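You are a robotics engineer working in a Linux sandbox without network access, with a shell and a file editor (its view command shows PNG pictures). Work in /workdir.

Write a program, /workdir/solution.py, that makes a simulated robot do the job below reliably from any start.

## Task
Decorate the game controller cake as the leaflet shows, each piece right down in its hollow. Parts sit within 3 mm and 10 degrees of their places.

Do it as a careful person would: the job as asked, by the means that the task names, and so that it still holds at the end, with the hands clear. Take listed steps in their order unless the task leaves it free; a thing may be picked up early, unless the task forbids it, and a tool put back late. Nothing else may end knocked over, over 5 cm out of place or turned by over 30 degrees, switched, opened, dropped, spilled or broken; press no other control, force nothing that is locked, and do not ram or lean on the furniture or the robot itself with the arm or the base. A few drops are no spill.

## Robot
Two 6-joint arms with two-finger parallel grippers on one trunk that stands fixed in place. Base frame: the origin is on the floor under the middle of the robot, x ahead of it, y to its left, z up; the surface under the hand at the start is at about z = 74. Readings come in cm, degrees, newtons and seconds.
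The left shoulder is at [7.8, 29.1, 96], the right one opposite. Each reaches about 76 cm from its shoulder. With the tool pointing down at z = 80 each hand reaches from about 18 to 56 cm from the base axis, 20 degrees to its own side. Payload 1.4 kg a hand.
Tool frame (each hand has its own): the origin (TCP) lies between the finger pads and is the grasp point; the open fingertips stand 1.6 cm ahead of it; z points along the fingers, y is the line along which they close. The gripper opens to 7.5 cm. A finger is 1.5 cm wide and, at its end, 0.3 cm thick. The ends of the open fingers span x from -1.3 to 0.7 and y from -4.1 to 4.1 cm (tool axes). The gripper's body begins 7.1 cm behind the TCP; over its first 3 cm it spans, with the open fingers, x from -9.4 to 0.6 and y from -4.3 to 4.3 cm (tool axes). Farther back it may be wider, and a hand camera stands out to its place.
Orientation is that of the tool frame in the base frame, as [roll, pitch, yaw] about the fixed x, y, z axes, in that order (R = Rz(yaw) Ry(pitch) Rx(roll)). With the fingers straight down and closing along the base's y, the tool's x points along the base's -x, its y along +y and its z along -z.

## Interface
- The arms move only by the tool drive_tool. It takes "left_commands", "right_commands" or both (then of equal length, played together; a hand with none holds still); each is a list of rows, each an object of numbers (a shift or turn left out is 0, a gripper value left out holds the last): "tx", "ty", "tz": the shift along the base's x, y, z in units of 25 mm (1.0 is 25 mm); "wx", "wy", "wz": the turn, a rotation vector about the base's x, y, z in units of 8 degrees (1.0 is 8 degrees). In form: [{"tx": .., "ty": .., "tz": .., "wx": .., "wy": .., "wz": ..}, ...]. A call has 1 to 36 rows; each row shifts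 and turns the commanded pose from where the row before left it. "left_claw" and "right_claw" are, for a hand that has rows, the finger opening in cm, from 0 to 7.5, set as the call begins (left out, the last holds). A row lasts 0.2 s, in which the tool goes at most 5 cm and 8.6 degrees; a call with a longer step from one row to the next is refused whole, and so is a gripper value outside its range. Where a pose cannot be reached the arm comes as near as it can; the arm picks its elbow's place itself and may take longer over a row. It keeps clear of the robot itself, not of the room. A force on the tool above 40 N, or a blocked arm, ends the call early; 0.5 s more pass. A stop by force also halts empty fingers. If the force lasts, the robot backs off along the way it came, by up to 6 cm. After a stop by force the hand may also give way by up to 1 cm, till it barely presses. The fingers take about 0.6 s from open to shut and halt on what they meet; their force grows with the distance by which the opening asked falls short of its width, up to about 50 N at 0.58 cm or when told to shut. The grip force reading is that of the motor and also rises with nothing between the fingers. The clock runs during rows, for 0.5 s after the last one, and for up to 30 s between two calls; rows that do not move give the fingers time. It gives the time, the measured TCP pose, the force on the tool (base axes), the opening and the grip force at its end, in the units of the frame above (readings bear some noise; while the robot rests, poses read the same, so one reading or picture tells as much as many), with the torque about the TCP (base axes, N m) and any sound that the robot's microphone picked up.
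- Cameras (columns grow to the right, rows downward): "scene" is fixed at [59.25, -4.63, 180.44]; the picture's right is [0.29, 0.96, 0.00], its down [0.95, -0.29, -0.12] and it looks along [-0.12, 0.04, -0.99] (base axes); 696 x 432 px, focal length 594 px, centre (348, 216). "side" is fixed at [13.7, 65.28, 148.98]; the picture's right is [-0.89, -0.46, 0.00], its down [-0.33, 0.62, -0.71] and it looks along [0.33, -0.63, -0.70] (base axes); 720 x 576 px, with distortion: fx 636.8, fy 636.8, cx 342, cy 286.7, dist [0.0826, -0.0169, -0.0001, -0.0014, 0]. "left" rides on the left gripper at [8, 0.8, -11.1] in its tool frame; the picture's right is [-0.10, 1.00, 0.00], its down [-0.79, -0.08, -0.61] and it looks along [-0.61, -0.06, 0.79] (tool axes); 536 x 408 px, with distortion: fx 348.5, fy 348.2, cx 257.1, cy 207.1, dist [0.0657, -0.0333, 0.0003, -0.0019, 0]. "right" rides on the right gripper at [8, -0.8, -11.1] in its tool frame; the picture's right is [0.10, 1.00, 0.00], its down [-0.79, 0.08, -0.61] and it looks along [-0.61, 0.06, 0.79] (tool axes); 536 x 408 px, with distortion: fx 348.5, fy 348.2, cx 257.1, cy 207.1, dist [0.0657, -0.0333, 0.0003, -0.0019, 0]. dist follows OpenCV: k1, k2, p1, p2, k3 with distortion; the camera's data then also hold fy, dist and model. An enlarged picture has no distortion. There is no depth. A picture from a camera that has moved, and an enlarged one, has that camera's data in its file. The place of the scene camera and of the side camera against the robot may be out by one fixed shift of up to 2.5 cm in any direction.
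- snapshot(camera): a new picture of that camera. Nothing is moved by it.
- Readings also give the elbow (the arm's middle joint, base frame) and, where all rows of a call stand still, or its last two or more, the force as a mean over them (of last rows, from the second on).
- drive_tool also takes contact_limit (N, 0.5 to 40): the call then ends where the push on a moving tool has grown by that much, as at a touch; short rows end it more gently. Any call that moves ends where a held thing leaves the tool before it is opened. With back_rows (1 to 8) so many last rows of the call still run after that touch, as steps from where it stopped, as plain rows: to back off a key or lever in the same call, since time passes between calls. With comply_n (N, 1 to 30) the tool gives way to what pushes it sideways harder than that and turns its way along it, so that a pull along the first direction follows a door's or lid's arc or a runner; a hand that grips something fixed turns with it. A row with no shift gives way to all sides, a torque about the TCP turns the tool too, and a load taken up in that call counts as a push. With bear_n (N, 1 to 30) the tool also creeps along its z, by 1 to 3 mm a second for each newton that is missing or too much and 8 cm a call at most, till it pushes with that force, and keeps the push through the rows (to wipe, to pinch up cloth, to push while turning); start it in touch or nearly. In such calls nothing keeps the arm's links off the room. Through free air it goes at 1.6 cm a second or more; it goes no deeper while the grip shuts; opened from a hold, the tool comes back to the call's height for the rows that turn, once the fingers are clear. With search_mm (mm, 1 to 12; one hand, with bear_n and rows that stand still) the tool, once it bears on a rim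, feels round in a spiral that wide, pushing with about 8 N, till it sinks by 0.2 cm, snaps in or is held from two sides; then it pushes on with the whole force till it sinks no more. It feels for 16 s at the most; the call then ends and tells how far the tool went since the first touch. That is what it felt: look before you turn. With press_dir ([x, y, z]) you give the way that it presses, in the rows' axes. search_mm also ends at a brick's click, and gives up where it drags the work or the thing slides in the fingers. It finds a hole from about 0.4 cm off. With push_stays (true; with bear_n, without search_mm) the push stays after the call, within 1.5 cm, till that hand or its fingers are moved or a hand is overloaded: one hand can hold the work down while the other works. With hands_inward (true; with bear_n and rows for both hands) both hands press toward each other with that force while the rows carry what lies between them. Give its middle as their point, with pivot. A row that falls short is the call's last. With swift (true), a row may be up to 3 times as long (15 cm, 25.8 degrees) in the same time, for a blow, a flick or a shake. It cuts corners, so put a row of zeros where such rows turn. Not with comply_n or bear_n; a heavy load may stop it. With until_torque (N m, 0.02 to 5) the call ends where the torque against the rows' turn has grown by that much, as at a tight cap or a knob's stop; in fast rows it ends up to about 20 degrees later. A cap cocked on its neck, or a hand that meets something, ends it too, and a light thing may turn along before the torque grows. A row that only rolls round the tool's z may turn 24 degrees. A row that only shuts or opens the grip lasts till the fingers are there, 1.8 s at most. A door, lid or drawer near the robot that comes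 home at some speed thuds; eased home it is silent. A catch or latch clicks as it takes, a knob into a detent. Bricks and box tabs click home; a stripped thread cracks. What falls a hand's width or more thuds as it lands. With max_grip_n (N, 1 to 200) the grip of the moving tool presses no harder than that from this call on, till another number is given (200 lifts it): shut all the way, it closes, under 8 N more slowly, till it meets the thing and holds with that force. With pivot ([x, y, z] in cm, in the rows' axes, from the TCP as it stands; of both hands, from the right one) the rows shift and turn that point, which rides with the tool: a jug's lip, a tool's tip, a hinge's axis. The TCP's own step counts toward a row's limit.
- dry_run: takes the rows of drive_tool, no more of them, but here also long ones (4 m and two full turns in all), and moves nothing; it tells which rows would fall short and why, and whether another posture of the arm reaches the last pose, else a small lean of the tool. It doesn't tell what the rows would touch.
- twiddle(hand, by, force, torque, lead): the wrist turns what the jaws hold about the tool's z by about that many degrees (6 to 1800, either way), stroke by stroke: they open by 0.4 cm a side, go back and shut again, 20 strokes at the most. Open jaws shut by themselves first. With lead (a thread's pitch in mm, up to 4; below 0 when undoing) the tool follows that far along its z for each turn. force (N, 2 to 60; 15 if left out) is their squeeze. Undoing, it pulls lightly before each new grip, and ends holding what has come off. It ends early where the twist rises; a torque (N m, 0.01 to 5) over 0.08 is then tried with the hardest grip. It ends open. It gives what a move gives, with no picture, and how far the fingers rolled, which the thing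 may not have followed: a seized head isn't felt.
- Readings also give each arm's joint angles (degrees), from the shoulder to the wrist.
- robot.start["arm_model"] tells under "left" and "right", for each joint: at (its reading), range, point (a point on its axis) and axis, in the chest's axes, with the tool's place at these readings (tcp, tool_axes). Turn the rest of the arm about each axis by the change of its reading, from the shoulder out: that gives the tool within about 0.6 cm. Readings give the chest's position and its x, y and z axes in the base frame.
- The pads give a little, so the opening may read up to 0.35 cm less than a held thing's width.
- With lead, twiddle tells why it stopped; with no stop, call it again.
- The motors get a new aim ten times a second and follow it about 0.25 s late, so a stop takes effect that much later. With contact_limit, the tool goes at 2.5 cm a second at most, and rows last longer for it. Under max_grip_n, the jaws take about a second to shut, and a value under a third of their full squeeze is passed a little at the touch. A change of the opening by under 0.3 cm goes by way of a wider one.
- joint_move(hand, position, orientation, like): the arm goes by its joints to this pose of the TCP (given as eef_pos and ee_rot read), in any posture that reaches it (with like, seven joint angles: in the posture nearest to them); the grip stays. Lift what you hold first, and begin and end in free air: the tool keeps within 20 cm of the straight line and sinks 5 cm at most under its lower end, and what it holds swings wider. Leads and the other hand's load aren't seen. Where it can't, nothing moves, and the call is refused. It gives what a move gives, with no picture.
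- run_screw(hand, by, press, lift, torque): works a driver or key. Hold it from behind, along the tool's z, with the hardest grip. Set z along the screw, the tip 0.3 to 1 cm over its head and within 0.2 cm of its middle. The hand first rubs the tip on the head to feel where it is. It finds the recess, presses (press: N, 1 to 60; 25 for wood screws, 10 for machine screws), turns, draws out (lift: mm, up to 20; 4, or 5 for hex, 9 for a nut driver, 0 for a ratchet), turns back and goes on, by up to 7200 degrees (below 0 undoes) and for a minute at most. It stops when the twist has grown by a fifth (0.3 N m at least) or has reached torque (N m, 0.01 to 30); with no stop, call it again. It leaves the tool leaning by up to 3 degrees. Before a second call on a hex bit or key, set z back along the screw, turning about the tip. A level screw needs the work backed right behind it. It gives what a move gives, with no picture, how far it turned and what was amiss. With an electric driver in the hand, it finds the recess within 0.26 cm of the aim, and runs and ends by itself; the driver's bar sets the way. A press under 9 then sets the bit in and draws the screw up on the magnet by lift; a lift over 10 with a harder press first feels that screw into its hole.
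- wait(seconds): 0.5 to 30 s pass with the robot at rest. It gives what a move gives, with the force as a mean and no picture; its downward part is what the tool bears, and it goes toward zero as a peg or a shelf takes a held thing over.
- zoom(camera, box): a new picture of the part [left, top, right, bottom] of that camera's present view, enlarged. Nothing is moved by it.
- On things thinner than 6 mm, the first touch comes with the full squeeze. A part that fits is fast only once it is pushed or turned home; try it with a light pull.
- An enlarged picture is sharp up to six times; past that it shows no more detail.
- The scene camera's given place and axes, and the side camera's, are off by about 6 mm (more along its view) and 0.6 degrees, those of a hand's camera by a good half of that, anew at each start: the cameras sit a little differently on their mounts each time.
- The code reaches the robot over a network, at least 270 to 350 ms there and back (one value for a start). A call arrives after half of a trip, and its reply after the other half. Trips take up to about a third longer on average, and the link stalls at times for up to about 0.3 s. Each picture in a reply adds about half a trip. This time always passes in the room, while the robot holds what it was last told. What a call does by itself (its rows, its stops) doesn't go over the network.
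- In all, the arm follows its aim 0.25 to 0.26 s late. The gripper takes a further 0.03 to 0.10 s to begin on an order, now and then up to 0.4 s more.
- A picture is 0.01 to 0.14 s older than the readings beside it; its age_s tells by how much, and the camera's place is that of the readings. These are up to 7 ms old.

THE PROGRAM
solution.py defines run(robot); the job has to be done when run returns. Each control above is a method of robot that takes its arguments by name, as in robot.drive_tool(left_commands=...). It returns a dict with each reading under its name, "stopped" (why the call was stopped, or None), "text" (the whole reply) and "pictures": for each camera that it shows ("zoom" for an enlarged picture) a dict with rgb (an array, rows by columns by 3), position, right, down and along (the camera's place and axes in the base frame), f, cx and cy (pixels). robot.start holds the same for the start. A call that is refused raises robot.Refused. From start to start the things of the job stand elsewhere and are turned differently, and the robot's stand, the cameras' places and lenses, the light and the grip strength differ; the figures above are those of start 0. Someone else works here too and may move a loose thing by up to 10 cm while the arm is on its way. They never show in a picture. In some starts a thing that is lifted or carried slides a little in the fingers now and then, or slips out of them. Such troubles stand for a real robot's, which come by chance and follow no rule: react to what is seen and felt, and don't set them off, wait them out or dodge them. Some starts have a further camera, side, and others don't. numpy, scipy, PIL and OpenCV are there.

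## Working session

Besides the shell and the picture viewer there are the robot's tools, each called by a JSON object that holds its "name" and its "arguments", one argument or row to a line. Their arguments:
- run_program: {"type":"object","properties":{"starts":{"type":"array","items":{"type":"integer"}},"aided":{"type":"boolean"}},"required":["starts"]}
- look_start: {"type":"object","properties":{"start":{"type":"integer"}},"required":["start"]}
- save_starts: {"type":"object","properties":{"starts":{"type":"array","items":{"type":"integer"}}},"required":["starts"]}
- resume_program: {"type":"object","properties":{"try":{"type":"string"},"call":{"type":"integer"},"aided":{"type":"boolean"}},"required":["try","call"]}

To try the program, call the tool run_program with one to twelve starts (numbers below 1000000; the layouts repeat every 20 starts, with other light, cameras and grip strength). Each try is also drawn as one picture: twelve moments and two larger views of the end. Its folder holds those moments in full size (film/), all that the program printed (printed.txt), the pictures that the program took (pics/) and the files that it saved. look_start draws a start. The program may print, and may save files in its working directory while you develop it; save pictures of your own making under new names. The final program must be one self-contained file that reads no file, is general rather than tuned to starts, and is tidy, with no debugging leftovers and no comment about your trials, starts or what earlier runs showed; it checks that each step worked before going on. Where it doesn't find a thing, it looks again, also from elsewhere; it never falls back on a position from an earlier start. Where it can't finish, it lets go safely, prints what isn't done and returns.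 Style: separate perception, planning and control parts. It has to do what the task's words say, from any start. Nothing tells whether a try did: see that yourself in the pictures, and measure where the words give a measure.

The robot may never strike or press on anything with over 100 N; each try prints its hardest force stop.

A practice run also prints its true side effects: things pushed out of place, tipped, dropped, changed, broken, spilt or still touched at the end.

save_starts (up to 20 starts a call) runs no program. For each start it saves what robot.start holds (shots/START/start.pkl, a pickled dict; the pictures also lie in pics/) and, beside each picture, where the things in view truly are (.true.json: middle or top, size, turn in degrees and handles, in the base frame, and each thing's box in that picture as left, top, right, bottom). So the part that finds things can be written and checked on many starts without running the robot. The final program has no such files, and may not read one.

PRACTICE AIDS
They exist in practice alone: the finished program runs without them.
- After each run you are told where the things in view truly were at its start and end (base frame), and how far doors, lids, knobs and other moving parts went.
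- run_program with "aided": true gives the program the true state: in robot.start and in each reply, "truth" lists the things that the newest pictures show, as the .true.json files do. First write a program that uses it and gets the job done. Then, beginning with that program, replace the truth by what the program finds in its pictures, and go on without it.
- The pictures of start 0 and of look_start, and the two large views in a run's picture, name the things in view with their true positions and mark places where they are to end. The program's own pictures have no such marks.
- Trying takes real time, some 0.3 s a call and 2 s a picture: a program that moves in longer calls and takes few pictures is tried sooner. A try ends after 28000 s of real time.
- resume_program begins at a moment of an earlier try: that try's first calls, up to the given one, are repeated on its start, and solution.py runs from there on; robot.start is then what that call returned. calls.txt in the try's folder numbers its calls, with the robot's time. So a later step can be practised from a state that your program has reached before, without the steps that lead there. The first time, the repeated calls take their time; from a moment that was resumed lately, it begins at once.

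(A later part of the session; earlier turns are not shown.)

```bash
cd /workdir && cat src/e_*.py
```

```text
# =====================================================================================================================
# Perception, third part: the table, what stands on it, and where the pieces lie.
# =====================================================================================================================

CELL, PLAN_CORNER = 0.25, np.array([5.0, -80.0])
PLAN = PLAN_CORNER + CELL * np.stack(np.meshgrid(np.arange(340), np.arange(640)), -1)  # rows along y, columns along x


def cells(points):
    """Index into a plan for points."""
    index = np.clip(np.rint((np.nan_to_num(points[..., :2]) - PLAN_CORNER) / CELL), 0, np.array(PLAN.shape[1::-1]) - 1)
    return index[..., 1].astype(int), index[..., 0].astype(int)


def at_level(level):
    return np.dstack([PLAN, level + np.zeros(PLAN.shape[:2])])


def footprint(points, convex=True):
    canvas = np.zeros(PLAN.shape[:2], np.uint8)
    fill(canvas, ((points[hull(points[:, :2])] if convex else points)[:, :2] - PLAN_CORNER) / CELL)
    return canvas > 0


def distances_from(region):
    return cv2.distanceTransform(np.uint8(~region), cv2.DIST_L2, 5) * CELL


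def grown(region, margin):
    """A region of the plan with a margin added, or taken off where that is negative."""
    return distances_from(region) <= margin if margin > 0 else distances_from(~region) > -margin


def patches(region):
    """The connected patches of a region, largest first."""
    count, labels, stats, _ = cv2.connectedComponentsWithStats(np.uint8(region))
    return (labels == label for label in 1 + np.argsort(-stats[1:count, cv2.CC_STAT_AREA]))


def clipped(points, normal, limit):
    """Points whose hull is the part of the given hull that lies short of a plane."""
    depth = points @ normal - limit
    near, far = depth <= 0, depth > 0
    part = depth[near, None] / (depth[near, None] - depth[far])
    return np.r_[points[near], (points[near, None] + part[..., None] * (points[far] - points[near, None])).reshape(-1, 3)]


class Scene:
    """The cake, the boards, the room's bounds and the pieces, as last seen."""

    def __init__(self, cake, views):
        self.cake, self.table = cake, cake[2, 3] - CAKE_HEIGHT
        self.boards, self.holders, self.pieces = [], [], []
        self.find_boards(views)
        self.find_holders(views)
        self.find_bounds(views)

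    def votes(self, views, colours, level):
        """For each view, the share of the colours at each cell of the plan; NaN where it doesn't show the cell."""
        found = []
        for view in views:
            pixels = view.project(at_level(level))
            shown = view.shows(pixels, view.covered | view.mask([carry(self.cake, CAKE_BODY)]))
            found.append(np.where(shown, sampled(view.share(colours), pixels), np.nan))
        return np.array(found)

    def fit_box(self, views, shape, colours, start):
        box, middle = Thing("box", shape, (colours,), start), start[:3, 3]
        sights = [Sight(view, self.hidden(view, middle, middle[2]), 0.15) for view in views
                  if view.shows(view.project(middle), view.covered)]
        if sights:
            box.pose = fit_thing(box, start, sights, firmness([0.5, 0.5, 0.02], np.array([0.02, 0.02, 3]) * DEG), 0.7).place
        return box

    def find_boards(self, views):
        teal = np.nansum(self.votes(views, "teal", self.table + BOARD.size[2]) - 0.5, 0) > 0
        for patch in itertools.islice(patches(grown(grown(teal, -0.6), 0.6)), 4):
            middle, sides, angle = cv2.minAreaRect(np.float32(PLAN[patch]))
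            if min(sides) > 10 and max(sides) < 25:
                rotation = about(2, (angle + 90 * (sides[0] > sides[1])) * DEG)
                self.boards.append(self.fit_box(views, BOARD, "teal", pose(rotation, np.r_[middle, self.table + BOARD.size[2] / 2])))

    def find_holders(self, views):
        white = np.nansum(self.votes(views, "white", self.table + BOARD.size[2] + HOLDER.size[2]) - 0.5, 0) > 0
        for board in self.boards:
            starts = board.pose @ pose(yaws(4)) @ HOLDER_ON_BOARD
            covers = [white[footprint(carry(start, HOLDER.points))].mean() for start in starts]
            if max(covers) > 0.45:
                self.holders.append(self.fit_box(views, HOLDER, "white", starts[np.argmax(covers)]))

    def find_bounds(self, views):
        """Finds the open table. Whatever is beyond it is taken to rise: steeply ahead, where the leaflet leans."""
        votes = self.votes(views, "wood tan teal brown orange pink green yellow red", self.table)
        clear = grown(footprint(carry(self.cake, TRAY)), 0.7) | (np.nan_to_num(votes).max(0) > 0.6)
        for board in self.boards:
            clear |= footprint(board.parts()[0])
        clear = next(patches(grown(grown(clear, -0.7), 0.7)))
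        clear = ndimage.binary_fill_holes(grown(grown(clear, 1.5), -1.5))
        known = clear | grown(grown(~clear & np.isfinite(votes).any(0), -1), 1)
        self.open = grown(clear, -0.5) & (PLAN[..., 0] < 82) & (np.abs(PLAN[..., 1]) < 75)
        clear = clear[tuple(ndimage.distance_transform_edt(~known, return_distances=False, return_indices=True))]
        clear |= (PLAN[..., 0] < 25) & (np.abs(PLAN[..., 1]) < 45)
        behind = PLAN[..., 0] - np.maximum.accumulate(np.where(clear, PLAN[..., 0], -100), 1)
        self.bounds = np.float32(self.table + np.minimum(1.5 * behind, 100))

    def fixtures(self):
        """Convex parts of what isn't to be moved."""
        return [carry(self.cake, CAKE_BODY), carry(self.cake, TRAY)] + [box.parts()[0] for box in self.boards + self.holders]

    def ground(self):
        """Heights of all but the pieces."""
        heights, top = self.bounds.copy(), footprint(carry(self.cake, CAKE_TOP), False)
        layers = [(footprint(part), part[:, 2].max()) for part in self.fixtures()[1:] + [BEAM]]
        layers += [(grown(top, 1.2), self.table + 2.2), (grown(top, 0.4), self.cake[2, 3])]
        for region, height in layers:
            heights[region] = np.maximum(heights[region], height)
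        return heights

    def floors(self):
        """Heights to which a piece can sink, where the holders and the cake count as hollow."""
        heights = self.ground()
        for holder in self.holders:
            heights[grown(footprint(holder.parts()[0]), 0.3)] = holder.parts()[0][:, 2].min()
        for hollow in HOLLOWS:
            heights[footprint(carry(self.cake, hollow.rim_points()))] = self.cake[2, 3] - hollow.depth
        return heights

    def heights(self, without=None):
        heights = self.ground()
        for part in (part for piece in self.pieces if piece is not without for part in piece.parts()):
            region = footprint(part)
            heights[region] = np.maximum(heights[region], part[:, 2].max())
        return heights

    def hidden(self, view, point, floor, without=None):
        """What covers, in a view, a thing that stands at this point on this level."""
        away = unit((point - view.pose[:3, 3]) * [1, 1, 0])
        parts = self.fixtures() + [part for piece in self.pieces if piece is not without for part in piece.parts()]
        parts = [clipped(part, away, point @ away) for part in parts if part[:, 2].max() > floor + 0.5]
        return view.covered | view.mask([part for part in parts if len(part) > 2], 0.1)

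    def sightline(self, view, pixels, lift):
        """Where the rays through pixels first come within `lift` of the ground."""
        levels = self.table + np.array([CAKE_HEIGHT, BOARD.size[2] + HOLDER.size[2], BOARD.size[2], TRAY_HEIGHT, 0])
        ground, points = self.ground(), view.on_level(pixels, levels[-1] + lift)
        for level in levels[-2::-1]:
            higher = view.on_level(pixels, level + lift)
            points = np.where((np.abs(ground[cells(higher)] - level) < 0.05)[:, None], higher, points)
        return points

    def lookalikes(self, view, name):
        """Where a view shows what is known and may be taken for the named piece."""
        known = view.mask([part for piece in self.pieces if piece.sure and piece.name == name for part in piece.parts()], 0.2)
        if name in ("bar", "cross"):
            known |= view.mask([carry(self.cake, TRAY)], 0.2) & ~view.mask([carry(self.cake, CAKE_TOP)])
            known |= view.mask([holder.parts()[0] for holder in self.holders], 0.2)
        return known

    def blotches(self, view, name, scale):
        """Middles, areas and lengths, in pixels, of what has the named piece's colour and isn't known to be something else."""
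        region = np.uint8((view.share(PIECES[name][1][0]) > 0.5) & ~view.covered & ~self.lookalikes(view, name))
        _, _, stats, middles = cv2.connectedComponentsWithStats(cv2.morphologyEx(region, cv2.MORPH_OPEN, disc(0.3 * scale)))
        return middles[1:], stats[1:, cv2.CC_STAT_AREA], stats[1:, 2:4].max(1)

    def spot(self, view, name):
        """Places at which the view shows something like the named piece, each with a score from 0 to 1."""
        shape = PIECES[name][0]
        middles, areas, lengths = self.blotches(view, name, view.scale(view.on_level(view.size / 2, self.table)))
        if not len(middles):
            return []
        places = self.sightline(view, middles, shape.size[2] / 2 + shape.parts[0][:, 2].mean())
        scales = view.scale(places)
        scores = np.exp(-np.log(areas / scales ** 2 / shape.area()) ** 2 / 0.6)
        scores *= self.open[cells(places)] * (lengths / scales < 2 * shape.radius + 2.5)
        return [(place, score) for place, score in zip(places, scores) if score > 0.08]

    def pick_out(self, view, name, near, reach):
        """The pixel of what looks most like the named piece within `reach` of a place; None if nothing does."""
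        scale = view.scale(near)
        middles, areas, _ = self.blotches(view, name, scale)
        misses = np.linalg.norm(middles - view.project(near), axis=1) / scale
        costs = np.log(areas / scale ** 2 / PIECES[name][0].area()) ** 2 + (misses / reach) ** 2 + 100 * (misses > reach)
        return middles[np.argmin(costs)] if len(costs) and costs.min() < 4 else None

    def candidates(self, views, name):
        """Places where the views agree that the named piece may be, the likeliest first."""
        spots, found = [spot for view in views for spot in self.spot(view, name)], []
        while spots:
            places, scores = (np.array(column) for column in zip(*spots))
            near = np.linalg.norm(places[:, None, :2] - places[:, :2], axis=2) < 2.2
            group = near[np.argmax(near @ scores)]
            found.append((np.average(places[group], 0, scores[group]), scores[group].sum()))
            spots = [spot for spot, taken in zip(spots, group) if not taken]
        return found


def raising(axis):
    """The shortest turn that makes an axis point up."""
    way = np.cross(axis, EZ)
    return turn((unit(way) if way.any() else EX) * angle_between(axis, EZ))


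def apart(shape, first, second):
    """The angle between orientations of a shape, where those that look the same count as one."""
    if shape.round:
        return angle_between(first[..., 2], second[..., 2])
    traces = np.einsum("...ij,sij->...s", np.swapaxes(first, -1, -2) @ second, shape.alike)
    return np.arccos(np.clip((traces.max(-1) - 1) / 2, -1, 1))


def distinct(shape, rotations, angle):
    """Indices of those orientations that differ from all that were kept before them."""
    kept = []
    for index, rotation in enumerate(rotations):
        if not kept or apart(shape, rotations[kept], rotation).min() > angle:
            kept.append(index)
    return kept


@cache
def attitudes(shape):
    """Orientations in which a piece may lie, and those in which it may lean."""
    resting = np.concatenate([yaws(24) @ raising(rest) for rest in shape.rests])
    leaning = turn(24 * DEG * yaws(6)[:, :, 0])[:, None] @ resting
    rotations = np.r_[resting, leaning.reshape(-1, 3, 3)]
    return (resting[distinct(shape, resting, 10 * DEG)],
            rotations[[index for index in distinct(shape, rotations, 21 * DEG) if index >= len(resting)]])


def nearest_rest(shape, rotation):
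    """The resting orientation nearest to this one, its number among the shape's rests, and the angle to it."""
    if shape.round:
        level = unit(rotation[2] * [1, 1, 0] + 1e-9 * EX)
        ups = np.array([[rest[0] * level + rest[2] * EZ] for rest in shape.rests])
    else:
        ups = np.array([shape.alike @ rest for rest in shape.rests])
    rest, which = np.unravel_index(np.argmax(ups @ rotation[2]), ups.shape[:2])
    return raising(rotation @ ups[rest, which]) @ rotation, rest, angle_between(ups[rest, which], rotation[2])


class Patch:
    """The surroundings of a piece in a view, shrunk, for trying many poses of it quickly."""

    DETAIL = 14  # pixels to the cm

    def __init__(self, view, hidden, thing, place, reach):
        self.view, self.thing, self.middle, self.shrink = view, thing, view.project(place), self.DETAIL / view.scale(place)
        self.inner, self.outer = (int(self.DETAIL * (1.25 * thing.shape.radius + extra)) for extra in (0, reach))
        steps = np.arange(-self.outer, self.outer + 1) / self.shrink
        grid = self.middle + np.stack(np.meshgrid(steps, steps), -1)
        shares = {name: view.shares[name] + 0.5 * (name == "tan") * view.shares["wood"] for name in thing.colours}
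        self.gains = {name: np.float32((sampled(share, grid) - 0.5) * view.shows(grid, hidden) - 0.02) for name, share in shares.items()}

    def match(self, place):
        """How well the shape, turned as at this place, covers its colours at best, and the pixel of its middle there."""
        middle, scores = self.view.project(place[:3, 3]), 0
        canvas = np.full((2 * self.inner + 1,) * 2, -1, np.int8)
        for part, name in zip(self.thing.shape.parts[::-1], self.thing.colours[::-1]):
            pixels = (self.view.project(carry(place, part)) - middle) * self.shrink + self.inner
            fill(canvas, pixels[hull(pixels)], list(self.gains).index(name))
        for index, gain in enumerate(self.gains.values()):
            scores = scores + cv2.matchTemplate(gain, np.float32(canvas == index), cv2.TM_CCORR)
        _, score, _, corner = cv2.minMaxLoc(scores)
        return score / self.DETAIL ** 2, self.middle + (np.array(corner) + self.inner - self.outer) / self.shrink


def meeting_point(views, pixels, guess):
    """The point nearest to the rays through one pixel of each view, and to the guess where they leave it open."""
    across = [np.eye(3) - np.outer(ray, ray) for ray in map(View.rays, views, pixels)]
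    pull = np.diag([1e-4, 1e-4, 0.004])
    return np.linalg.solve(sum(across) + pull, sum(a @ view.pose[:3, 3] for a, view in zip(across, views)) + pull @ guess)


class Footing:
    """Judges whether a piece could stay at a pose."""

    def __init__(self, scene):
        self.ground = scene.ground()
        self.high, self.low = cv2.dilate(self.ground, disc(0.5 / CELL)), cv2.erode(scene.floors(), disc(0.5 / CELL))

    def oddness(self, shape, place):
        """From 0 to about 0.4: how far it floats or is sunk in, and how far it leans with nothing to lean on."""
        points = carry(place, shape.points)
        high, low = self.high[cells(points)], self.low[cells(points)]
        adrift = max((points[:, 2] - high).min(), (low - points[:, 2]).max())
        leaning = min(nearest_rest(shape, place[:3, :3])[2] / (20 * DEG), 1)
        return np.clip(0.3 * (adrift - 0.35), 0, 0.3) + leaning * (0.04 if high.max() - low.min() > 0.5 else 0.12)


def locate(scene, thing, views, near, reach):
    """Finds how a piece lies within `reach` of a place, from close views; the first of them counts as exact.

    Returns the fit, and whether it is clear that the piece lies in no other way.
    """
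    shape, footing = thing.shape, Footing(scene)
    floor = footing.ground[cells(near)]
    sights = [Sight(view, scene.hidden(view, near, floor, thing), 0.001 if view is views[0] else 0.12) for view in views]
    around = [Patch(sight.view, sight.hidden | scene.lookalikes(sight.view, thing.name), thing, near, reach) for sight in sights]

    def guess(rotation):
        scores, pixels = zip(*(patch.match(pose(rotation, near)) for patch in around))
        place = pose(rotation, meeting_point(views, pixels, np.r_[near[:2], floor + shape.drop(rotation)]))
        shown = np.array([slid(view, place, pixel - view.project(place[:3, 3]))[:3, 3] for view, pixel in zip(views, pixels)])
        score = sum(scores) / len(views) - np.sum((shown - place[:3, 3]) ** 2) - 2 * footing.oddness(shape, place)
        return score, pose(rotation, shown[0]), shown - shown[0]

    def merit(fit):
        return fit.support - footing.oddness(shape, fit.place) - 0.2 * np.sum(fit.drifts ** 2) / len(views)

    fits = []
    for rotations in attitudes(shape):
        _, places, drifts = map(np.array, zip(*sorted(map(guess, rotations), key=lambda guessed: -guessed[0])[:30]))
        fits += [fit_thing(thing, places[index], sights, firmness(1, 12 * DEG), drifts=drifts[index])
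                 for index in distinct(shape, places[:, :3, :3], 28 * DEG)[:4]]
    best = max(fits, key=merit)
    gaps = apart(shape, np.array([fit.place[:3, :3] for fit in fits]), best.place[:3, :3])
    clear = all(merit(fit) < merit(best) - 0.04 for fit, gap in zip(fits, gaps) if 25 * DEG < gap < 155 * DEG)
    if shape is BUTTON:
        evidence = sum(dome_evidence(sight, shifted(best.place, drift)) for sight, drift in zip(sights, best.drifts))
        best, clear = best if evidence > 0 else replace(best, place=best.place @ pose(OVER)), clear and abs(evidence) > 0.4
    return lay_down(thing, best, sights, footing.ground), clear


def dome_evidence(sight, place):
    """From -1 to 1: whether a button's dome is at the end where this pose has it. Only its flat end has a crisp edge."""
    view, (radius, _, end) = sight.view, BUTTON.points[0]
    toward = unit(carry(inverse(place), [view.pose[:3, 3]])[0])
    bearings = np.arctan2(toward[1], toward[0]) + np.linspace(-1.4, 1.4, 42)
    rim = view.project(carry(place, about(2, bearings) @ [radius, 0, -end * np.sign(toward[2])]))
    across = unit(np.gradient(rim, axis=0)[:, ::-1] * [1, -1]) * view.scale(place[:3, 3])
    grid = (rim[:, None] + np.linspace(-0.4, 0.4, 41)[:, None] * across[:, None]).reshape(6, 7, 41, 2)
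    shown = view.shows(grid[:, :, 15:26], sight.hidden).all((1, 2))
    if abs(toward[2]) < 0.35 or shown.sum() < 3:
        return 0.0
    light = np.array([np.log(sampled(view.image.mean(-1) + 6, stretch)).mean(0) for stretch in grid[shown]])
    fine, coarse = (ndimage.gaussian_filter1d(light, sigma, 1, order=1) for sigma in (1, 2.5))
    crispness = np.median(np.abs(fine - coarse)[:, 15:26].max(1))
    return np.sign(toward[2]) * np.clip(np.log(0.011 / crispness), -1, 1)


def lay_down(thing, fit, sights, ground):
    """The fit set level on the ground under it, if the sights bear that out; else the fit as it is."""
    rotation, _, tilt = nearest_rest(thing.shape, fit.place[:3, :3])
    place = pose(rotation, fit.place[:3, 3])
    floors = np.unique(ground[footprint(carry(place, thing.shape.points))])
    gaps = place[2, 3] - thing.shape.drop(rotation) - floors
    if tilt > 12 * DEG or not len(gaps):
        return fit
    gap = gaps[np.argmin(np.abs(gaps))]
    firm = firmness([1, 1, 0.07 if abs(gap) < 0.45 else 1], np.array([0.2, 0.2, 10]) * DEG)
    level = fit_thing(thing, place, sights, firm, 0.25, shifted(place, -gap * EZ), fit.drifts)
    return level if level.support > fit.support - 0.1 else fit


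def refit(thing, start, sights, firm, reach, turn_axis):
    """Fits a thing that is expected at a pose, but may have shifted by up to `reach` and turned a little about an axis."""
    fit = fit_thing(thing, start, sights, firm)
    if min(fit.supports) > 0.7:
        return fit
    around, fits = [Patch(sight.view, sight.hidden, thing, start[:3, 3], reach) for sight in sights], [fit]
    for angle in (0, -15, 15):
        place = nudged(start, np.r_[0, 0, 0, angle * DEG * turn_axis])
        pixels = [patch.match(place)[1] for patch in around]
        place[:3, 3] = meeting_point([sight.view for sight in sights], pixels, start[:3, 3])
        fits.append(fit_thing(thing, place, sights, firm))
    best = max(fits, key=lambda fit: fit.support)
    return best if best.support > fit.support + 0.04 else fit


def anchor(view, scene, guess, hidden, reach):
    """The view set right by the rims of the cake, and the cake's pose as it first showed; None if they don't show."""
    parts = [part for piece in scene.pieces if piece.sure for part in piece.parts()]
    hidden = view.mask([carry(guess @ inverse(scene.cake), part) for part in parts], 0.2) | hidden | view.covered
    fit, _ = fit_cake(view, guess, hidden, firmness(0.4, 0.5 * DEG), reach)
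    return (view.anchored(fit.place, scene.cake), fit) if fit.support > 0.45 else (None, fit)
```

```bash
cd /workdir && cat src/g_*.py src/h_*.py
```

```text
# =====================================================================================================================
# Planning: where an arm can stand, how it gets there, from where it looks, and how it holds a piece.
# =====================================================================================================================

OPEN = 7.5
PICK_GAP, RELEASE_GAP = 0.65, 0.3  # between each open finger and the piece
TRAVEL_GAP = 1.5
REGRASP_COST = 6.0


def balls(body, angles):
    """Middles and radii of balls that hold the arm; those of the links come first."""
    joints = body.kinematics.joints(angles)
    links = [joints[..., :3, :] + part * np.diff(joints, axis=-2) for part in (1 / 3, 2 / 3, 1)]
    middles = np.concatenate(links + [carry(body.tool(angles), HAND_BALLS[:, :3])], -2)
    return middles, np.r_[[LINK_RADIUS] * 9, HAND_BALLS[:, 3]]


def gap_between(first, second):
    distances = np.linalg.norm(first[0][..., None, :] - second[0], axis=-1)
    return (distances - first[1][:, None] - second[1]).min((-2, -1))


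def between(start, goal, step):
    """Joint angles on the straight way to the goal, at most this angle apart; the start is left out."""
    return np.linspace(start, goal, int(np.abs(goal - start).max() / step) + 2)[1:]


def raised(angles, height):
    """Angles at which the tool is about so much higher and turned alike."""
    return angles + height / 42 * np.array([0, -1, 0, 1, 0, 0])


def over(limit, value):
    return np.maximum(value - limit, 0)


@dataclass
class Grasps:
    """Ways to hold a piece: poses of the tool in the piece's frame, with the width held and a cost for each."""

    tools: np.ndarray
    widths: np.ndarray
    costs: np.ndarray

    def __getitem__(self, index):
        return Grasps(self.tools[index], self.widths[index], self.costs[index])


def on_pad(points, margin):
    near, far = finger_section(points[..., 2])[:2]
    return (points[..., 2] < FINGER[0, 0] - margin) & (points[..., 0] < near - margin) & (points[..., 0] > far + margin)


@cache
def grasps_of(shape):
    """All grasps in which the pads cover enough of a pinch and meet nothing else of the piece."""
    found = []
    for pinch in shape.pinches:
        face = lattice(*(np.unique(np.linspace(-half, half, 21)) for half in (pinch.half[0], 0, pinch.half[1])))
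        bites = lattice(np.unique(pinch.half[0] * np.array([-0.7, 0, 0.7])), [0], pinch.half[1] * np.array([-1, -0.7, -0.35, 0, 0.35, 0.7, 1]))
        inner = [carry(inverse(pinch.frame), (part[:, None] * t + part * (1 - t)).reshape(-1, 3))
                 for part in shape.parts for t in (0.5, 0.8)]
        wider = np.unique(np.round([p * [1, 0, 1] for p in np.vstack(inner) if abs(p[1]) > pinch.width / 2 + 0.05], 1), axis=0)
        twofold = not shape.round and not pinch.frame[:3, 3].any()
        for rotation in about(1, np.arange(0, 180 if twofold else 360, 7.5) * DEG):
            tools = pose(rotation, bites - 1.15 * rotation[:, 2])
            covered = on_pad(carry(inverse(tools), face), 0.05)
            spans = [np.linalg.norm(np.ptp(face[row], axis=0)) * (0.7 if pinch.half[0] else 1) if row.any() else 0
                     for row in covered]
            free = ~on_pad(carry(inverse(tools), wider.reshape(-1, 3)), -0.25).any(1)
            found += [(pinch.frame @ tool, pinch.width, pinch.cost + 5 * over(span, 0.85) + 0.4 * abs(bite[0]))
                      for tool, span, bite, clear in zip(tools, spans, bites, free) if clear and span > 0.38]
    return Grasps(*map(np.array, zip(*found)))


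def levelled(shape, place):
    """The same place; a round shape is turned about its axis till its y is level."""
    if not shape.round or abs(place[2, 2]) > 0.999:
        return place
    return place @ pose(about(2, np.arctan2(place[2, 1], place[2, 0])))


def gripped(shape, relative):
    """The pose in the tool's frame that a piece takes when the flat pads close on it at this pose."""
    closing = relative[1, :3] * [1, 1, 0]
    axis = unit(closing if shape.round else closing * (np.abs(closing) == np.abs(closing).max()))
    way = np.cross(relative[:3, :3] @ axis, EY)
    return pose(turn(unit(way) * np.arcsin(np.linalg.norm(way))) @ relative[:3, :3], relative[:3, 3] * [1, 0, 1])


@dataclass
class Stances:
    """For each grasp, the best joint angles at which it holds a piece at some place, that place, and their cost."""

    costs: np.ndarray
    angles: np.ndarray
    places: np.ndarray


class Planner:
    """Plans among what a scene holds, leaving out the piece that is being handled."""

    MARGINS = (0, 0.25, 0.5, 0.75, 1.25, 2, 3)

    def __init__(self, scene, piece=None):
        self.scene, self.piece = scene, piece
        heights = scene.heights(piece)
        self.layers = [cv2.dilate(heights, disc(margin / CELL)) for margin in self.MARGINS]
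        self.walls = distances_from(heights > scene.table + 30)

    def clearance(self, points):
        """How far points are from the things under and beside them, up to the widest margin."""
        index, height = np.ravel_multi_index(cells(points), PLAN.shape[:2]), np.float32(points[..., 2])
        gap = np.minimum(height - self.layers[0].take(index), self.MARGINS[-1])
        for layer, margin in zip(self.layers[1:], self.MARGINS):
            gap = np.minimum(gap, np.maximum(height - layer.take(index), margin + CELL / 2))
        return gap

    def gaps(self, body, angles, openings):
        """Clearance of the fingertips, and of the rest of the arm, which needs more the farther back it is."""
        gaps = self.clearance(carry(body.tool(angles), gripper_points(openings)))
        gaps = gaps - 0.04 * over(2, np.linalg.norm(gripper_points(0), axis=-1))
        links = self.walls[cells(body.kinematics.joints(angles))].min(-1) - LINK_RADIUS
        return gaps[..., :TIP_POINTS].min(-1), np.minimum(gaps[..., TIP_POINTS:].min(-1), links)

    def headroom(self, arm, path):
        """Clearance of the arm and its load along a path, as if the whole table were as high as the cake."""
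        tools = arm.body.tool(path)
        points = carry(tools, np.r_[gripper_points(arm.opening), arm.load_points()])
        return np.min([*self.gaps(arm.body, path, arm.opening), points[..., 2].min(-1) - self.scene.cake[2, 3],
                       self.clearance(points[:, len(GRIPPER_SURFACE[0]) - 1:]).min(-1)], 0)

    def ascent(self, arm, angles):
        """Joint angles on the way straight up from these, till the arm is free to travel."""
        path = arm.body.angles(shifted(arm.body.tool(angles), np.arange(0, 14, 0.5)[:, None] * EZ))
        path = path[:max(1, np.argmin(np.r_[arm.body.kinematics.room(path).min(-1) > -6 * DEG, False]))]
        return path[:1 + np.argmax(np.r_[self.headroom(arm, path)[:-1] > TRAVEL_GAP + 0.2, True])]

    def is_clear(self, arm, path):
        gap, room = self.headroom(arm, path), arm.body.kinematics.room(path).min(-1)
        from_other = gap_between(balls(arm.body, path), balls(arm.other.body, arm.other.angles))
        return (gap.min() >= min(TRAVEL_GAP, gap[0] - 0.1, gap[-1] - 0.1) and room.min() >= min(0, room[0], room[-1]) - 1e-6
                and from_other.min() >= min(1.0, from_other[0] - 0.1))

    def route(self, arm, goal):
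        """Corners of a clear way to the goal, as low as can be; None if there is none."""
        start = arm.angles
        ways = [[goal]] + [[raised(start, up), raised(goal, down), goal] for up, down in
                           sorted(itertools.product((0, 3, 6, 10, 15), repeat=2), key=sum)[1:]]
        ways += [[raised(start, up), arm.home, raised(goal, down), goal] for up, down in itertools.product((0, 5, 12), repeat=2)]
        for corners in ways:
            path = np.vstack([start] + [between(a, b, 1.2 * DEG) for a, b in zip([start] + corners, corners)])
            if self.is_clear(arm, path):
                return corners
        return None

    def viewpoints(self, arm, target, radius, cost, others):
        """Joint angles from which the arm's camera sees a target of this radius, the best first.

        The cost is a function of the directions of view and of the distances. `others` are the other arm's angles.
        """
        body, toward = arm.body, target - arm.body.kinematics.base
        headings = np.arctan2(toward[1], toward[0]) + np.arange(-105, 106, 15) * DEG
        rotations = about(2, headings)[:, None] @ about(1, np.arange(15, -50, -7.5) * DEG) @ Kinematics.DOWN
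        looks = unit([(0, -0.33, 1), (0.35, -0.36, 1), (-0.35, -0.36, 1), (0, -0.05, 1)][:3 + (arm.opening > 7)])
        rotations, looks, distances = map(np.array, zip(*itertools.product(rotations.reshape(-1, 3, 3), looks, (19, 23, 28, 34, 42, 50))))
        rays = (rotations @ body.mount[:3, :3] @ looks[..., None])[..., 0]
        angles = body.angles(pose(rotations, target - distances[:, None] * rays - rotations @ body.mount[:3, 3]))
        room = body.kinematics.room(angles).min(-1)
        costs = cost(rays, distances) + np.abs(looks[:, 0]) + 0.5 * np.abs(angles - arm.angles).max(-1) + np.exp(-room / (8 * DEG))
        order = np.argsort(np.where(room > 4 * DEG, costs, np.inf))[:min(900, np.sum(room > 4 * DEG))]
        angles, rays, costs = angles[order], rays[order], costs[order]
        line = target - rays[:, None] * (radius + np.arange(0.5, 19, 0.7))[:, None]
        middles, radii = balls(arm.other.body, others)
        costs += 8 * over(np.minimum(self.clearance(line).min(1), gap_between((line, np.zeros(27)), (middles[:-4], radii[:-4]))), 1.0)
        costs += 2 * over(gap_between((line, np.zeros(27)), (middles[-3:], radii[-3:])), 0)
        free = (self.headroom(arm, angles) > TRAVEL_GAP + 0.5) & (gap_between(balls(body, angles), (middles, radii)) > 3)
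        return angles[free][np.argsort(costs[free])]


class Handling(Planner):
    """Plans how one piece gets into one hollow, by way of the table where it needs a new grasp or the other hand."""

    def __init__(self, scene, arms, piece, hollow):
        super().__init__(scene, piece)
        self.arms, self.hollow, self.shape, self.grasps = arms, hollow, piece.shape, grasps_of(piece.shape)

    def stances(self, arm, places, grasps, gap, exact=False):
        """The best stances for holding a piece at any of the places with the fingers this much apart from it.

        An exact stance is one for fine work, with a well bent elbow and the camera high enough to see.
        """
        body, kinematics = arm.body, arm.body.kinematics
        places = (np.reshape(places, (-1, 1, 4, 4)) @ pose(self.shape.alike)).reshape(-1, 4, 4)
        slants, downs = (places[:, 2, :3] @ grasps.tools[:, :3, axis].T for axis in (1, 2))
        which, grasp = np.nonzero((np.abs(slants) < np.sin(22 * DEG)) & (downs < -np.cos((48 if exact else 55) * DEG)))
        tools, openings = places[which] @ grasps.tools[grasp], np.minimum(grasps.widths[grasp] + 2 * gap, OPEN)
        keep = self.clearance(carry(tools, gripper_points(openings, 4))).min(-1, initial=1) > 0.12
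        which, grasp, tools, openings = which[keep], grasp[keep], tools[keep], openings[keep]
        angles, above = body.angles(tools), body.angles(shifted(tools, 4 * EZ))
        room = np.minimum(kinematics.room(angles), kinematics.room(above)).min(-1, initial=1)
        keep = room > 3 * DEG
        which, grasp, angles, room, openings = which[keep], grasp[keep], angles[keep], room[keep], openings[keep]
        tips, rest = self.gaps(body, angles, openings)
        bend, lean = angles[:, 2] - kinematics.crank, np.arccos(-downs[which, grasp])
        costs = (4 * np.exp(-tips / 0.25) + 4 * np.exp(-rest / 0.4) + 2 * np.exp(-room / (8 * DEG))
                 + (slants[which, grasp] / 0.2) ** 2 + (1 + 2 * exact) * (over(bend, 50 * DEG) / (25 * DEG)) ** 2
                 + exact * (over(25 * DEG, lean) / (16 * DEG)) ** 2 + 0.3 * lean + 0.15 * np.abs(angles[:, 4:]).sum(1))
        hand = (carry(body.tool(angles), HAND_BALLS[:, :3]), HAND_BALLS[:, 3])
        costs[(tips < 0.12) | (rest < 0.2) | (gap_between(hand, balls(arm.other.body, arm.other.home)) < 2)] = np.inf
        count = len(grasps.costs)
        best = Stances(np.full(count, np.inf), np.zeros((count, 6)), np.zeros((count, 4, 4)))
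        order = np.argsort(-costs)
        best.costs[grasp[order]], best.angles[grasp[order]] = costs[order], angles[order]
        best.places[grasp[order]] = places[which[order]]
        return best

    def insertions(self, arm, grasps):
        return self.stances(arm, shifted(self.scene.cake @ self.hollow.seat(), 0.25 * EZ), grasps, RELEASE_GAP, True)

    def free_spots(self):
        """Points on the table or a board, clear of everything, within easy reach of one arm or of both."""
        heights, scene = self.layers[0], self.scene
        flat = (cv2.dilate(heights, disc(1)) - heights < 0.1) & (heights < scene.table + 1.1) & scene.open
        space = distances_from(~flat | footprint(carry(scene.cake, TRAY)))
        merit = 2 * np.minimum(space, 6) + np.minimum(distances_from(heights > scene.table + 3), 13)
        merit, spots = np.where(space > self.shape.radius + 1.2, merit, -np.inf), []
        reaches = [np.abs(np.linalg.norm(PLAN - arm.body.kinematics.base[:2], axis=-1) - 34) for arm in self.arms]
        for reach in 2 * (reaches + [np.max(reaches, 0)]):
            index = np.unravel_index(np.argmax(merit - 0.7 * reach), merit.shape)
            if np.isfinite(merit[index]):
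                spots.append(np.r_[PLAN[index], heights[index]])
                merit = np.where(np.linalg.norm(PLAN - PLAN[index], axis=-1) < 7, -np.inf, merit)
        return spots

    def layovers(self):
        """Poses in which the piece can be left, each followed by leaning poses that fall into it, and their costs."""
        shape, spots, found = self.shape, self.free_spots(), []
        for number, rest in enumerate(shape.rests[:2]):
            rotations = yaws(12) @ raising(rest)
            wobbly = shape is STICK and number == 0
            for spot, rotation in itertools.product(spots, rotations[distinct(shape, rotations, 10 * DEG)]):
                axes = [axis for axis in rotation.T[:2] if abs(axis[2]) < 0.1 and not wobbly]
                leaning = np.array([rotation] + [turn(way * 13 * DEG * axis) @ rotation for axis in axes for way in (-1, 1)])
                found.append((pose(leaning, spot + shape.drop(leaning)[:, None] * EZ), REGRASP_COST * (1 + wobbly)))
        return found

    def puts(self, arm, places, grasps):
        """Stances for leaving the piece at a layover: level if that is as easy, else leaning."""
        level, leaning = (self.stances(arm, some, grasps, PICK_GAP) for some in (places[:1], places[1:]))
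        better = leaning.costs + 1 < level.costs
        return level.costs, Stances(np.where(better, leaning.costs + 1, level.costs),
                                    np.where(better[:, None], leaning.angles, level.angles),
                                    np.where(better[:, None, None], leaning.places, level.places))

    @cached_property
    def direct(self):
        """For each arm and grasp, what it costs to put the piece straight into the hollow."""
        return np.array([self.insertions(arm, self.grasps).costs for arm in self.arms])

    @cached_property
    def prospects(self):
        """The layovers with what it costs from each till the piece is in, and that cost for each arm and grasp."""
        layovers, onward = self.layovers(), self.direct
        if not layovers:
            return [], onward
        both = [[self.puts(arm, places, self.grasps) for arm in self.arms] for places, _ in layovers]
        picks, puts = np.moveaxis([[(pick, put.costs) for pick, put in row] for row in both], 2, 0)
        for _ in range(3):
            values = np.array([cost for _, cost in layovers]) + (picks + self.grasps.costs + onward).min((1, 2))
            onward = np.minimum(self.direct, (puts + values[:, None, None]).min(0))
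        return [(places, value) for (places, _), value in zip(layovers, values) if np.isfinite(value)], onward

    def choose_grasp(self):
        """The arm, its angles and the width of the grasp that leads to the hollow most easily; None if none does."""
        place = levelled(self.shape, self.piece.pose)
        askew = [nudged(place, np.r_[0, 0, 0, tilt * way + 5 * DEG * EZ * (index % 2)])
                 for tilt in (7 * DEG, 14 * DEG) for index, way in enumerate(yaws(10)[:, :, 0])]
        for places in (place, askew):
            picks = [self.stances(arm, places, self.grasps, PICK_GAP) for arm in self.arms]
            start = np.array([pick.costs for pick in picks]) + self.grasps.costs
            if start.min() < 8:
                break
        totals = start + self.direct
        if totals.min() > start.min() + 2 * REGRASP_COST:
            totals = start + self.prospects[1]
        number, grasp = np.unravel_index(np.argmin(totals), totals.shape)
        if np.isfinite(totals.min()):
            return self.arms[number], picks[number].angles[grasp], self.grasps.widths[grasp]
        return None

    def choose_destination(self, arm):
        """Where the arm should take what it holds: its angles, the piece's pose, and whether that is the hollow."""
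        held = Grasps(inverse(arm.hold)[None], np.array([arm.width]), np.zeros(1))
        best = insertion = self.insertions(arm, held)
        cost = best.costs[0]
        if cost > 2 * REGRASP_COST:
            for places, value in self.prospects[0]:
                _, put = self.puts(arm, places, held)
                if put.costs[0] + value < cost:
                    best, cost = put, put.costs[0] + value
        return (best.angles[0], best.places[0], best is insertion) if np.isfinite(cost) else None

# =====================================================================================================================
# Control: driving one arm, its gripper and its camera.
# =====================================================================================================================


class Setback(Exception):
    """Something went otherwise than planned; it is worth looking again and making a new plan."""


class Arm:
    """Drives an arm by its joint angles and makes up for the friction and the slack in its joints.

    A joint stays where it is while its aim is within a band about it, whose middle is off by a sag. So a move is
    aimed at the far edge of the band, and ends with the aim back in the middle. Both are learnt from move to move.
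    """

    BAND = np.array([0.5, 1.3, 0.95, 0.78, 0.72, 0.9]) * DEG  # half widths
    SCATTER = np.array([0.12, 0.27, 0.35, 0.27, 0.1, 0.15]) * DEG  # of where a joint stops
    PLAY = np.array([0.17, 0.1, 0.1, 0.1, 0.1, 0.13]) * DEG
    GRIP_FORCE = 22

    def __init__(self, robot, side):
        self.robot, self.side, self.other = robot, side, None
        self.body = Body(side, robot.start)
        self.kinematics = self.body.kinematics
        lens = robot.start["pictures"][side]
        self.picture_size, self.focal, self.centre = np.array(lens["rgb"].shape[1::-1]), lens["f"], (lens["cx"], lens["cy"])
        self.read = self.aim = self.kinematics.solve(read_pose(robot.start, side))
        self.slack, self.band, self.sag = np.zeros(6), self.BAND, np.zeros(6)
        self.opening = robot.start[side + "_gripper_width"]
        self.piece = self.hold = self.width = None  # what it holds, its pose in the tool's frame, and its width
        self.home = self.stance(18, 5, 24, 5, 5)

    def stance(self, out, bearing, height, lean, heading):
        """Angles for a tool pose given about the arm's base: bearing and heading count outward, height from the table."""
        bearing, heading = np.sign(self.kinematics.base[1]) * np.array([bearing, heading]) * DEG
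        position = self.kinematics.base * [1, 1, 0] + [out * np.cos(bearing), out * np.sin(bearing), TABLE_LEVEL + height]
        return self.kinematics.solve(pose(about(2, heading) @ about(1, -lean * DEG) @ Kinematics.DOWN, position))

    @property
    def angles(self):
        return self.read - self.slack * self.body.slack()

    @property
    def tool(self):
        return self.body.tool(self.angles)

    def load_points(self):
        return carry(self.hold, self.piece.shape.points) if self.piece else np.zeros((0, 3))

    def parts(self, tool=None):
        """Convex parts of the arm, for leaving it out of the other camera's pictures."""
        tool, joints = self.tool if tool is None else tool, self.kinematics.joints(self.angles)
        ball = rounded_box(np.full(3, 2 * LINK_RADIUS), LINK_RADIUS)
        return ([carry(tool, part) for part in gripper_parts(self.opening) + [CAMERA_BOX]]
                + [np.r_[ball + start, ball + end] for start, end in zip(joints, joints[1:])])

    def call(self, control, **arguments):
        try:
            return getattr(self.robot, control)(**arguments)
        except self.robot.Refused as refusal:
            raise Setback(f"{control} was refused: {refusal}") from refusal

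    def note(self, tool):
        read = self.kinematics.solve(tool)
        self.slack = np.clip(self.slack + (read - self.read) / self.PLAY, -1, 1)
        self.read = read

    def take_in(self, reply, aim):
        """Notes the reply to a move that was to end at this aim."""
        self.note(read_pose(reply, self.side))
        self.opening = reply[self.side + "_gripper_width"]
        self.aim = self.read if reply["stopped"] else aim
        if self.piece and self.opening < self.width - 0.7:
            raise Setback(f"the {self.lose().name} slipped out of the fingers")
        if reply["stopped"]:
            raise Setback(f"the {self.side} arm was stopped: {reply['stopped']}")

    def lose(self):
        """Takes the piece as no longer held, and as being somewhere near where it was. Returns it."""
        piece, self.piece = self.piece, None
        piece.pose, piece.sure = self.tool @ self.hold, False
        return piece

    def drive(self, aims, **options):
        """Sends joint aims, a row for each."""
        for first in range(0, len(aims), 36):
            tools = self.kinematics.forward([self.aim, *aims[first:first + 36]])
            steps = [difference(to, start) / np.repeat([2.5, 8 * DEG], 3) for start, to in zip(tools, tools[1:])]
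            rows = [dict(zip(("tx", "ty", "tz", "wx", "wy", "wz"), step.tolist())) for step in steps]
            self.take_in(self.call("drive_tool", **{self.side + "_commands": rows}, **options), aims[first + len(rows) - 1])

    def rows_to(self, start, goal, step):
        """Aims from one aim to another, so that the tool goes at most `step` cm and twice as many degrees a row."""
        tools = self.kinematics.forward(np.linspace(start, goal, 9))
        moves = 8 * np.array([difference(to, at) for at, to in zip(tools, tools[1:])])
        size = max(np.linalg.norm(moves[:, :3], axis=1).max(), np.linalg.norm(moves[:, 3:], axis=1).max() / DEG / 2,
                   np.abs(goal - start).max() / DEG / 2)
        return list(np.linspace(start, goal, int(size / step) + 2)[1:])

    def follow(self, corners, step, pause=0, free=True):
        """Moves the joints straight from corner to corner, with so many rows of rest at each. Returns their misses.

        The bands are learnt only from a move that is meant to be free of any touch.
        """
        aims, at, ways = [self.aim], self.angles, np.zeros(6)
        for corner in corners:
            turned = (np.abs(corner - at) > 0.005 * DEG) & (np.sign(corner - at) != ways)
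            ways = np.where(turned, np.sign(corner - at), ways)
            if turned.any():
                aims += self.rows_to(aims[-1], at - self.sag + ways * self.band * np.where(turned, 0.8, 1), 3.5)
            aims += self.rows_to(aims[-1], corner - self.sag + ways * self.band, step)
            aims, at = aims + [aims[-1]] * pause, corner
        self.drive(aims[1:] + [aims[-1]] * (2 - pause) + self.rows_to(aims[-1], at - self.sag, 3.5))
        misses = self.angles - at
        if free:
            lesson = np.clip(misses, -0.8 * DEG, 0.8 * DEG)
            self.sag = np.clip(self.sag + 0.25 * lesson * (ways != 0), -1.5 * DEG, 1.5 * DEG)
            self.band = np.clip(self.band - 0.12 * lesson * ways, 0.5 * self.BAND, 1.7 * self.BAND)
        return misses

    def swing(self, corners):
        """A long move through free air. If it ends far off, the robot has lost count of the rows and is told the pose anew."""
        if np.abs(self.follow(corners, 3.0 if self.piece else 3.8, 1)).max() > 1.6 * DEG:
            tool = self.kinematics.forward(self.aim)
            turned = Rotation.from_matrix(tool[:3, :3]).as_euler("xyz", degrees=True)
            self.take_in(self.call("joint_move", hand=self.side, position=tool[:3, 3].tolist(), orientation=turned.tolist(),
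                                   like=self.kinematics.to_readings(self.aim).tolist()), self.aim)
            self.follow(corners[-1:], 1.5)

    def line(self, start, goal):
        """Corners that take the tool straight from one pose to another."""
        move = difference(goal, start)
        parts = np.linspace(0, 1, int(np.linalg.norm(move[:3]) / 1.5) + 2)[1:]
        corners = self.body.angles(np.array([nudged(start, part * move) for part in parts]))
        if not np.isfinite(corners).all():
            raise Setback("the place is out of reach")
        return list(corners)

    def slide(self, tool, step=1.2, free=True):
        self.follow(self.line(self.tool, tool), step, free=free)

    def correction(self, goal, frame, tolerances, loose=()):
        """The joint steps that best bring a frame that rides on the tool to the goal.

        Only those joints are used whose moving is worth their scatter; that of the loose joints doesn't count.
        """
        now, free = self.tool @ frame, np.isin(np.arange(6), loose)
        miss = difference(goal, now) / tolerances
        slopes = np.array([difference(self.body.tool(self.angles + 1e-3 * way) @ frame, now) for way in np.eye(6)]).T
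        slopes, options = slopes / 1e-3 / tolerances[:, None], []
        for chosen in itertools.product((False, True), repeat=6):
            used = np.array(chosen) | free
            step = used * np.linalg.lstsq(np.r_[slopes * used, np.eye(6) / (5 * DEG)], np.r_[miss, np.zeros(6)], rcond=None)[0]
            scatter = np.sum((slopes * (used & ~free) * self.SCATTER / 2) ** 2)
            options.append((np.sum((slopes @ step - miss) ** 2) + scatter + 0.7 * np.any(used & ~free), step))
        return min(options, key=lambda option: option[0])[1]

    def trim(self, goal, frame, tolerances, loose=()):
        """Brings a frame that rides on the tool to within tolerances of a goal nearby, but for what the loose joints can do."""
        for _ in range(5):
            step = np.where(np.isin(np.arange(6), loose), 0, self.correction(goal, frame, tolerances, loose))
            if not step.any():
                break
            self.follow([self.angles + 0.85 * step], 1.0)

    def dip(self, goal, frame, tolerances, depth):
        """Lowers a frame to the goal by the shoulder alone, which keeps it on a known arc, and then straight on down."""
        corner = self.angles + self.correction(goal, frame, tolerances, [SHOULDER]) * np.eye(6)[SHOULDER]
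        tool = self.body.tool(corner)
        self.follow([corner] + self.line(tool, shifted(tool, -depth * EZ)), 0.25, 1, False)

    def wriggle(self, tool):
        """Presses toward a pose while the aims circle about it, so that a piece that bears on a rim slips in."""
        aims = []
        for angle in np.arange(1, 25) * 45 * DEG:
            way = self.body.angles(shifted(tool, 0.2 * about(2, angle)[:, 0])) - self.body.angles(tool)
            aims.append(self.body.angles(tool) - self.sag + way + self.band * np.tanh(way / (0.3 * DEG)) * angle / (6 * np.pi))
        aims = [aim + self.band * np.eye(6)[SHOULDER] for aim in aims]
        self.drive(self.rows_to(self.aim, aims[0], 1.0) + aims[1:])
        self.ease()

    def ease(self):
        """Stops pressing."""
        self.drive(self.rows_to(self.aim, self.angles - self.sag, 1.0))

    def spread(self, opening):
        """Sets the fingers so far apart."""
        self.piece = None
        self.drive([self.aim] * 3, **{self.side + "_claw": float(min(opening, OPEN))})

    def shut(self):
        self.drive([self.aim] * 6, **{self.side + "_claw": 0.0}, max_grip_n=self.GRIP_FORCE)

    def look(self, point=None, span=None, pixel=None, zoom=1.0):
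        """A view that is enlarged about a pixel, or about a point so that it is `span` cm high there."""
        size = self.picture_size
        if point is not None:
            inner = carry(inverse(self.tool @ self.body.mount), [point])[0]
            pixel, zoom = inner[:2] / inner[2] * self.focal + self.centre, np.clip(size[1] * inner[2] / self.focal / span, 1, 6)
        half = size / 2 / zoom
        middle = np.clip(size / 2 if pixel is None else pixel, half, size - half)
        picture = self.call("zoom", camera=self.side, box=np.r_[middle - half, middle + half].tolist())["pictures"]["zoom"]
        self.note(camera_pose(picture) @ inverse(self.body.given_mount))
        return View(picture, self.body, np.r_[self.read, self.slack], self.opening, self.other.parts())
```

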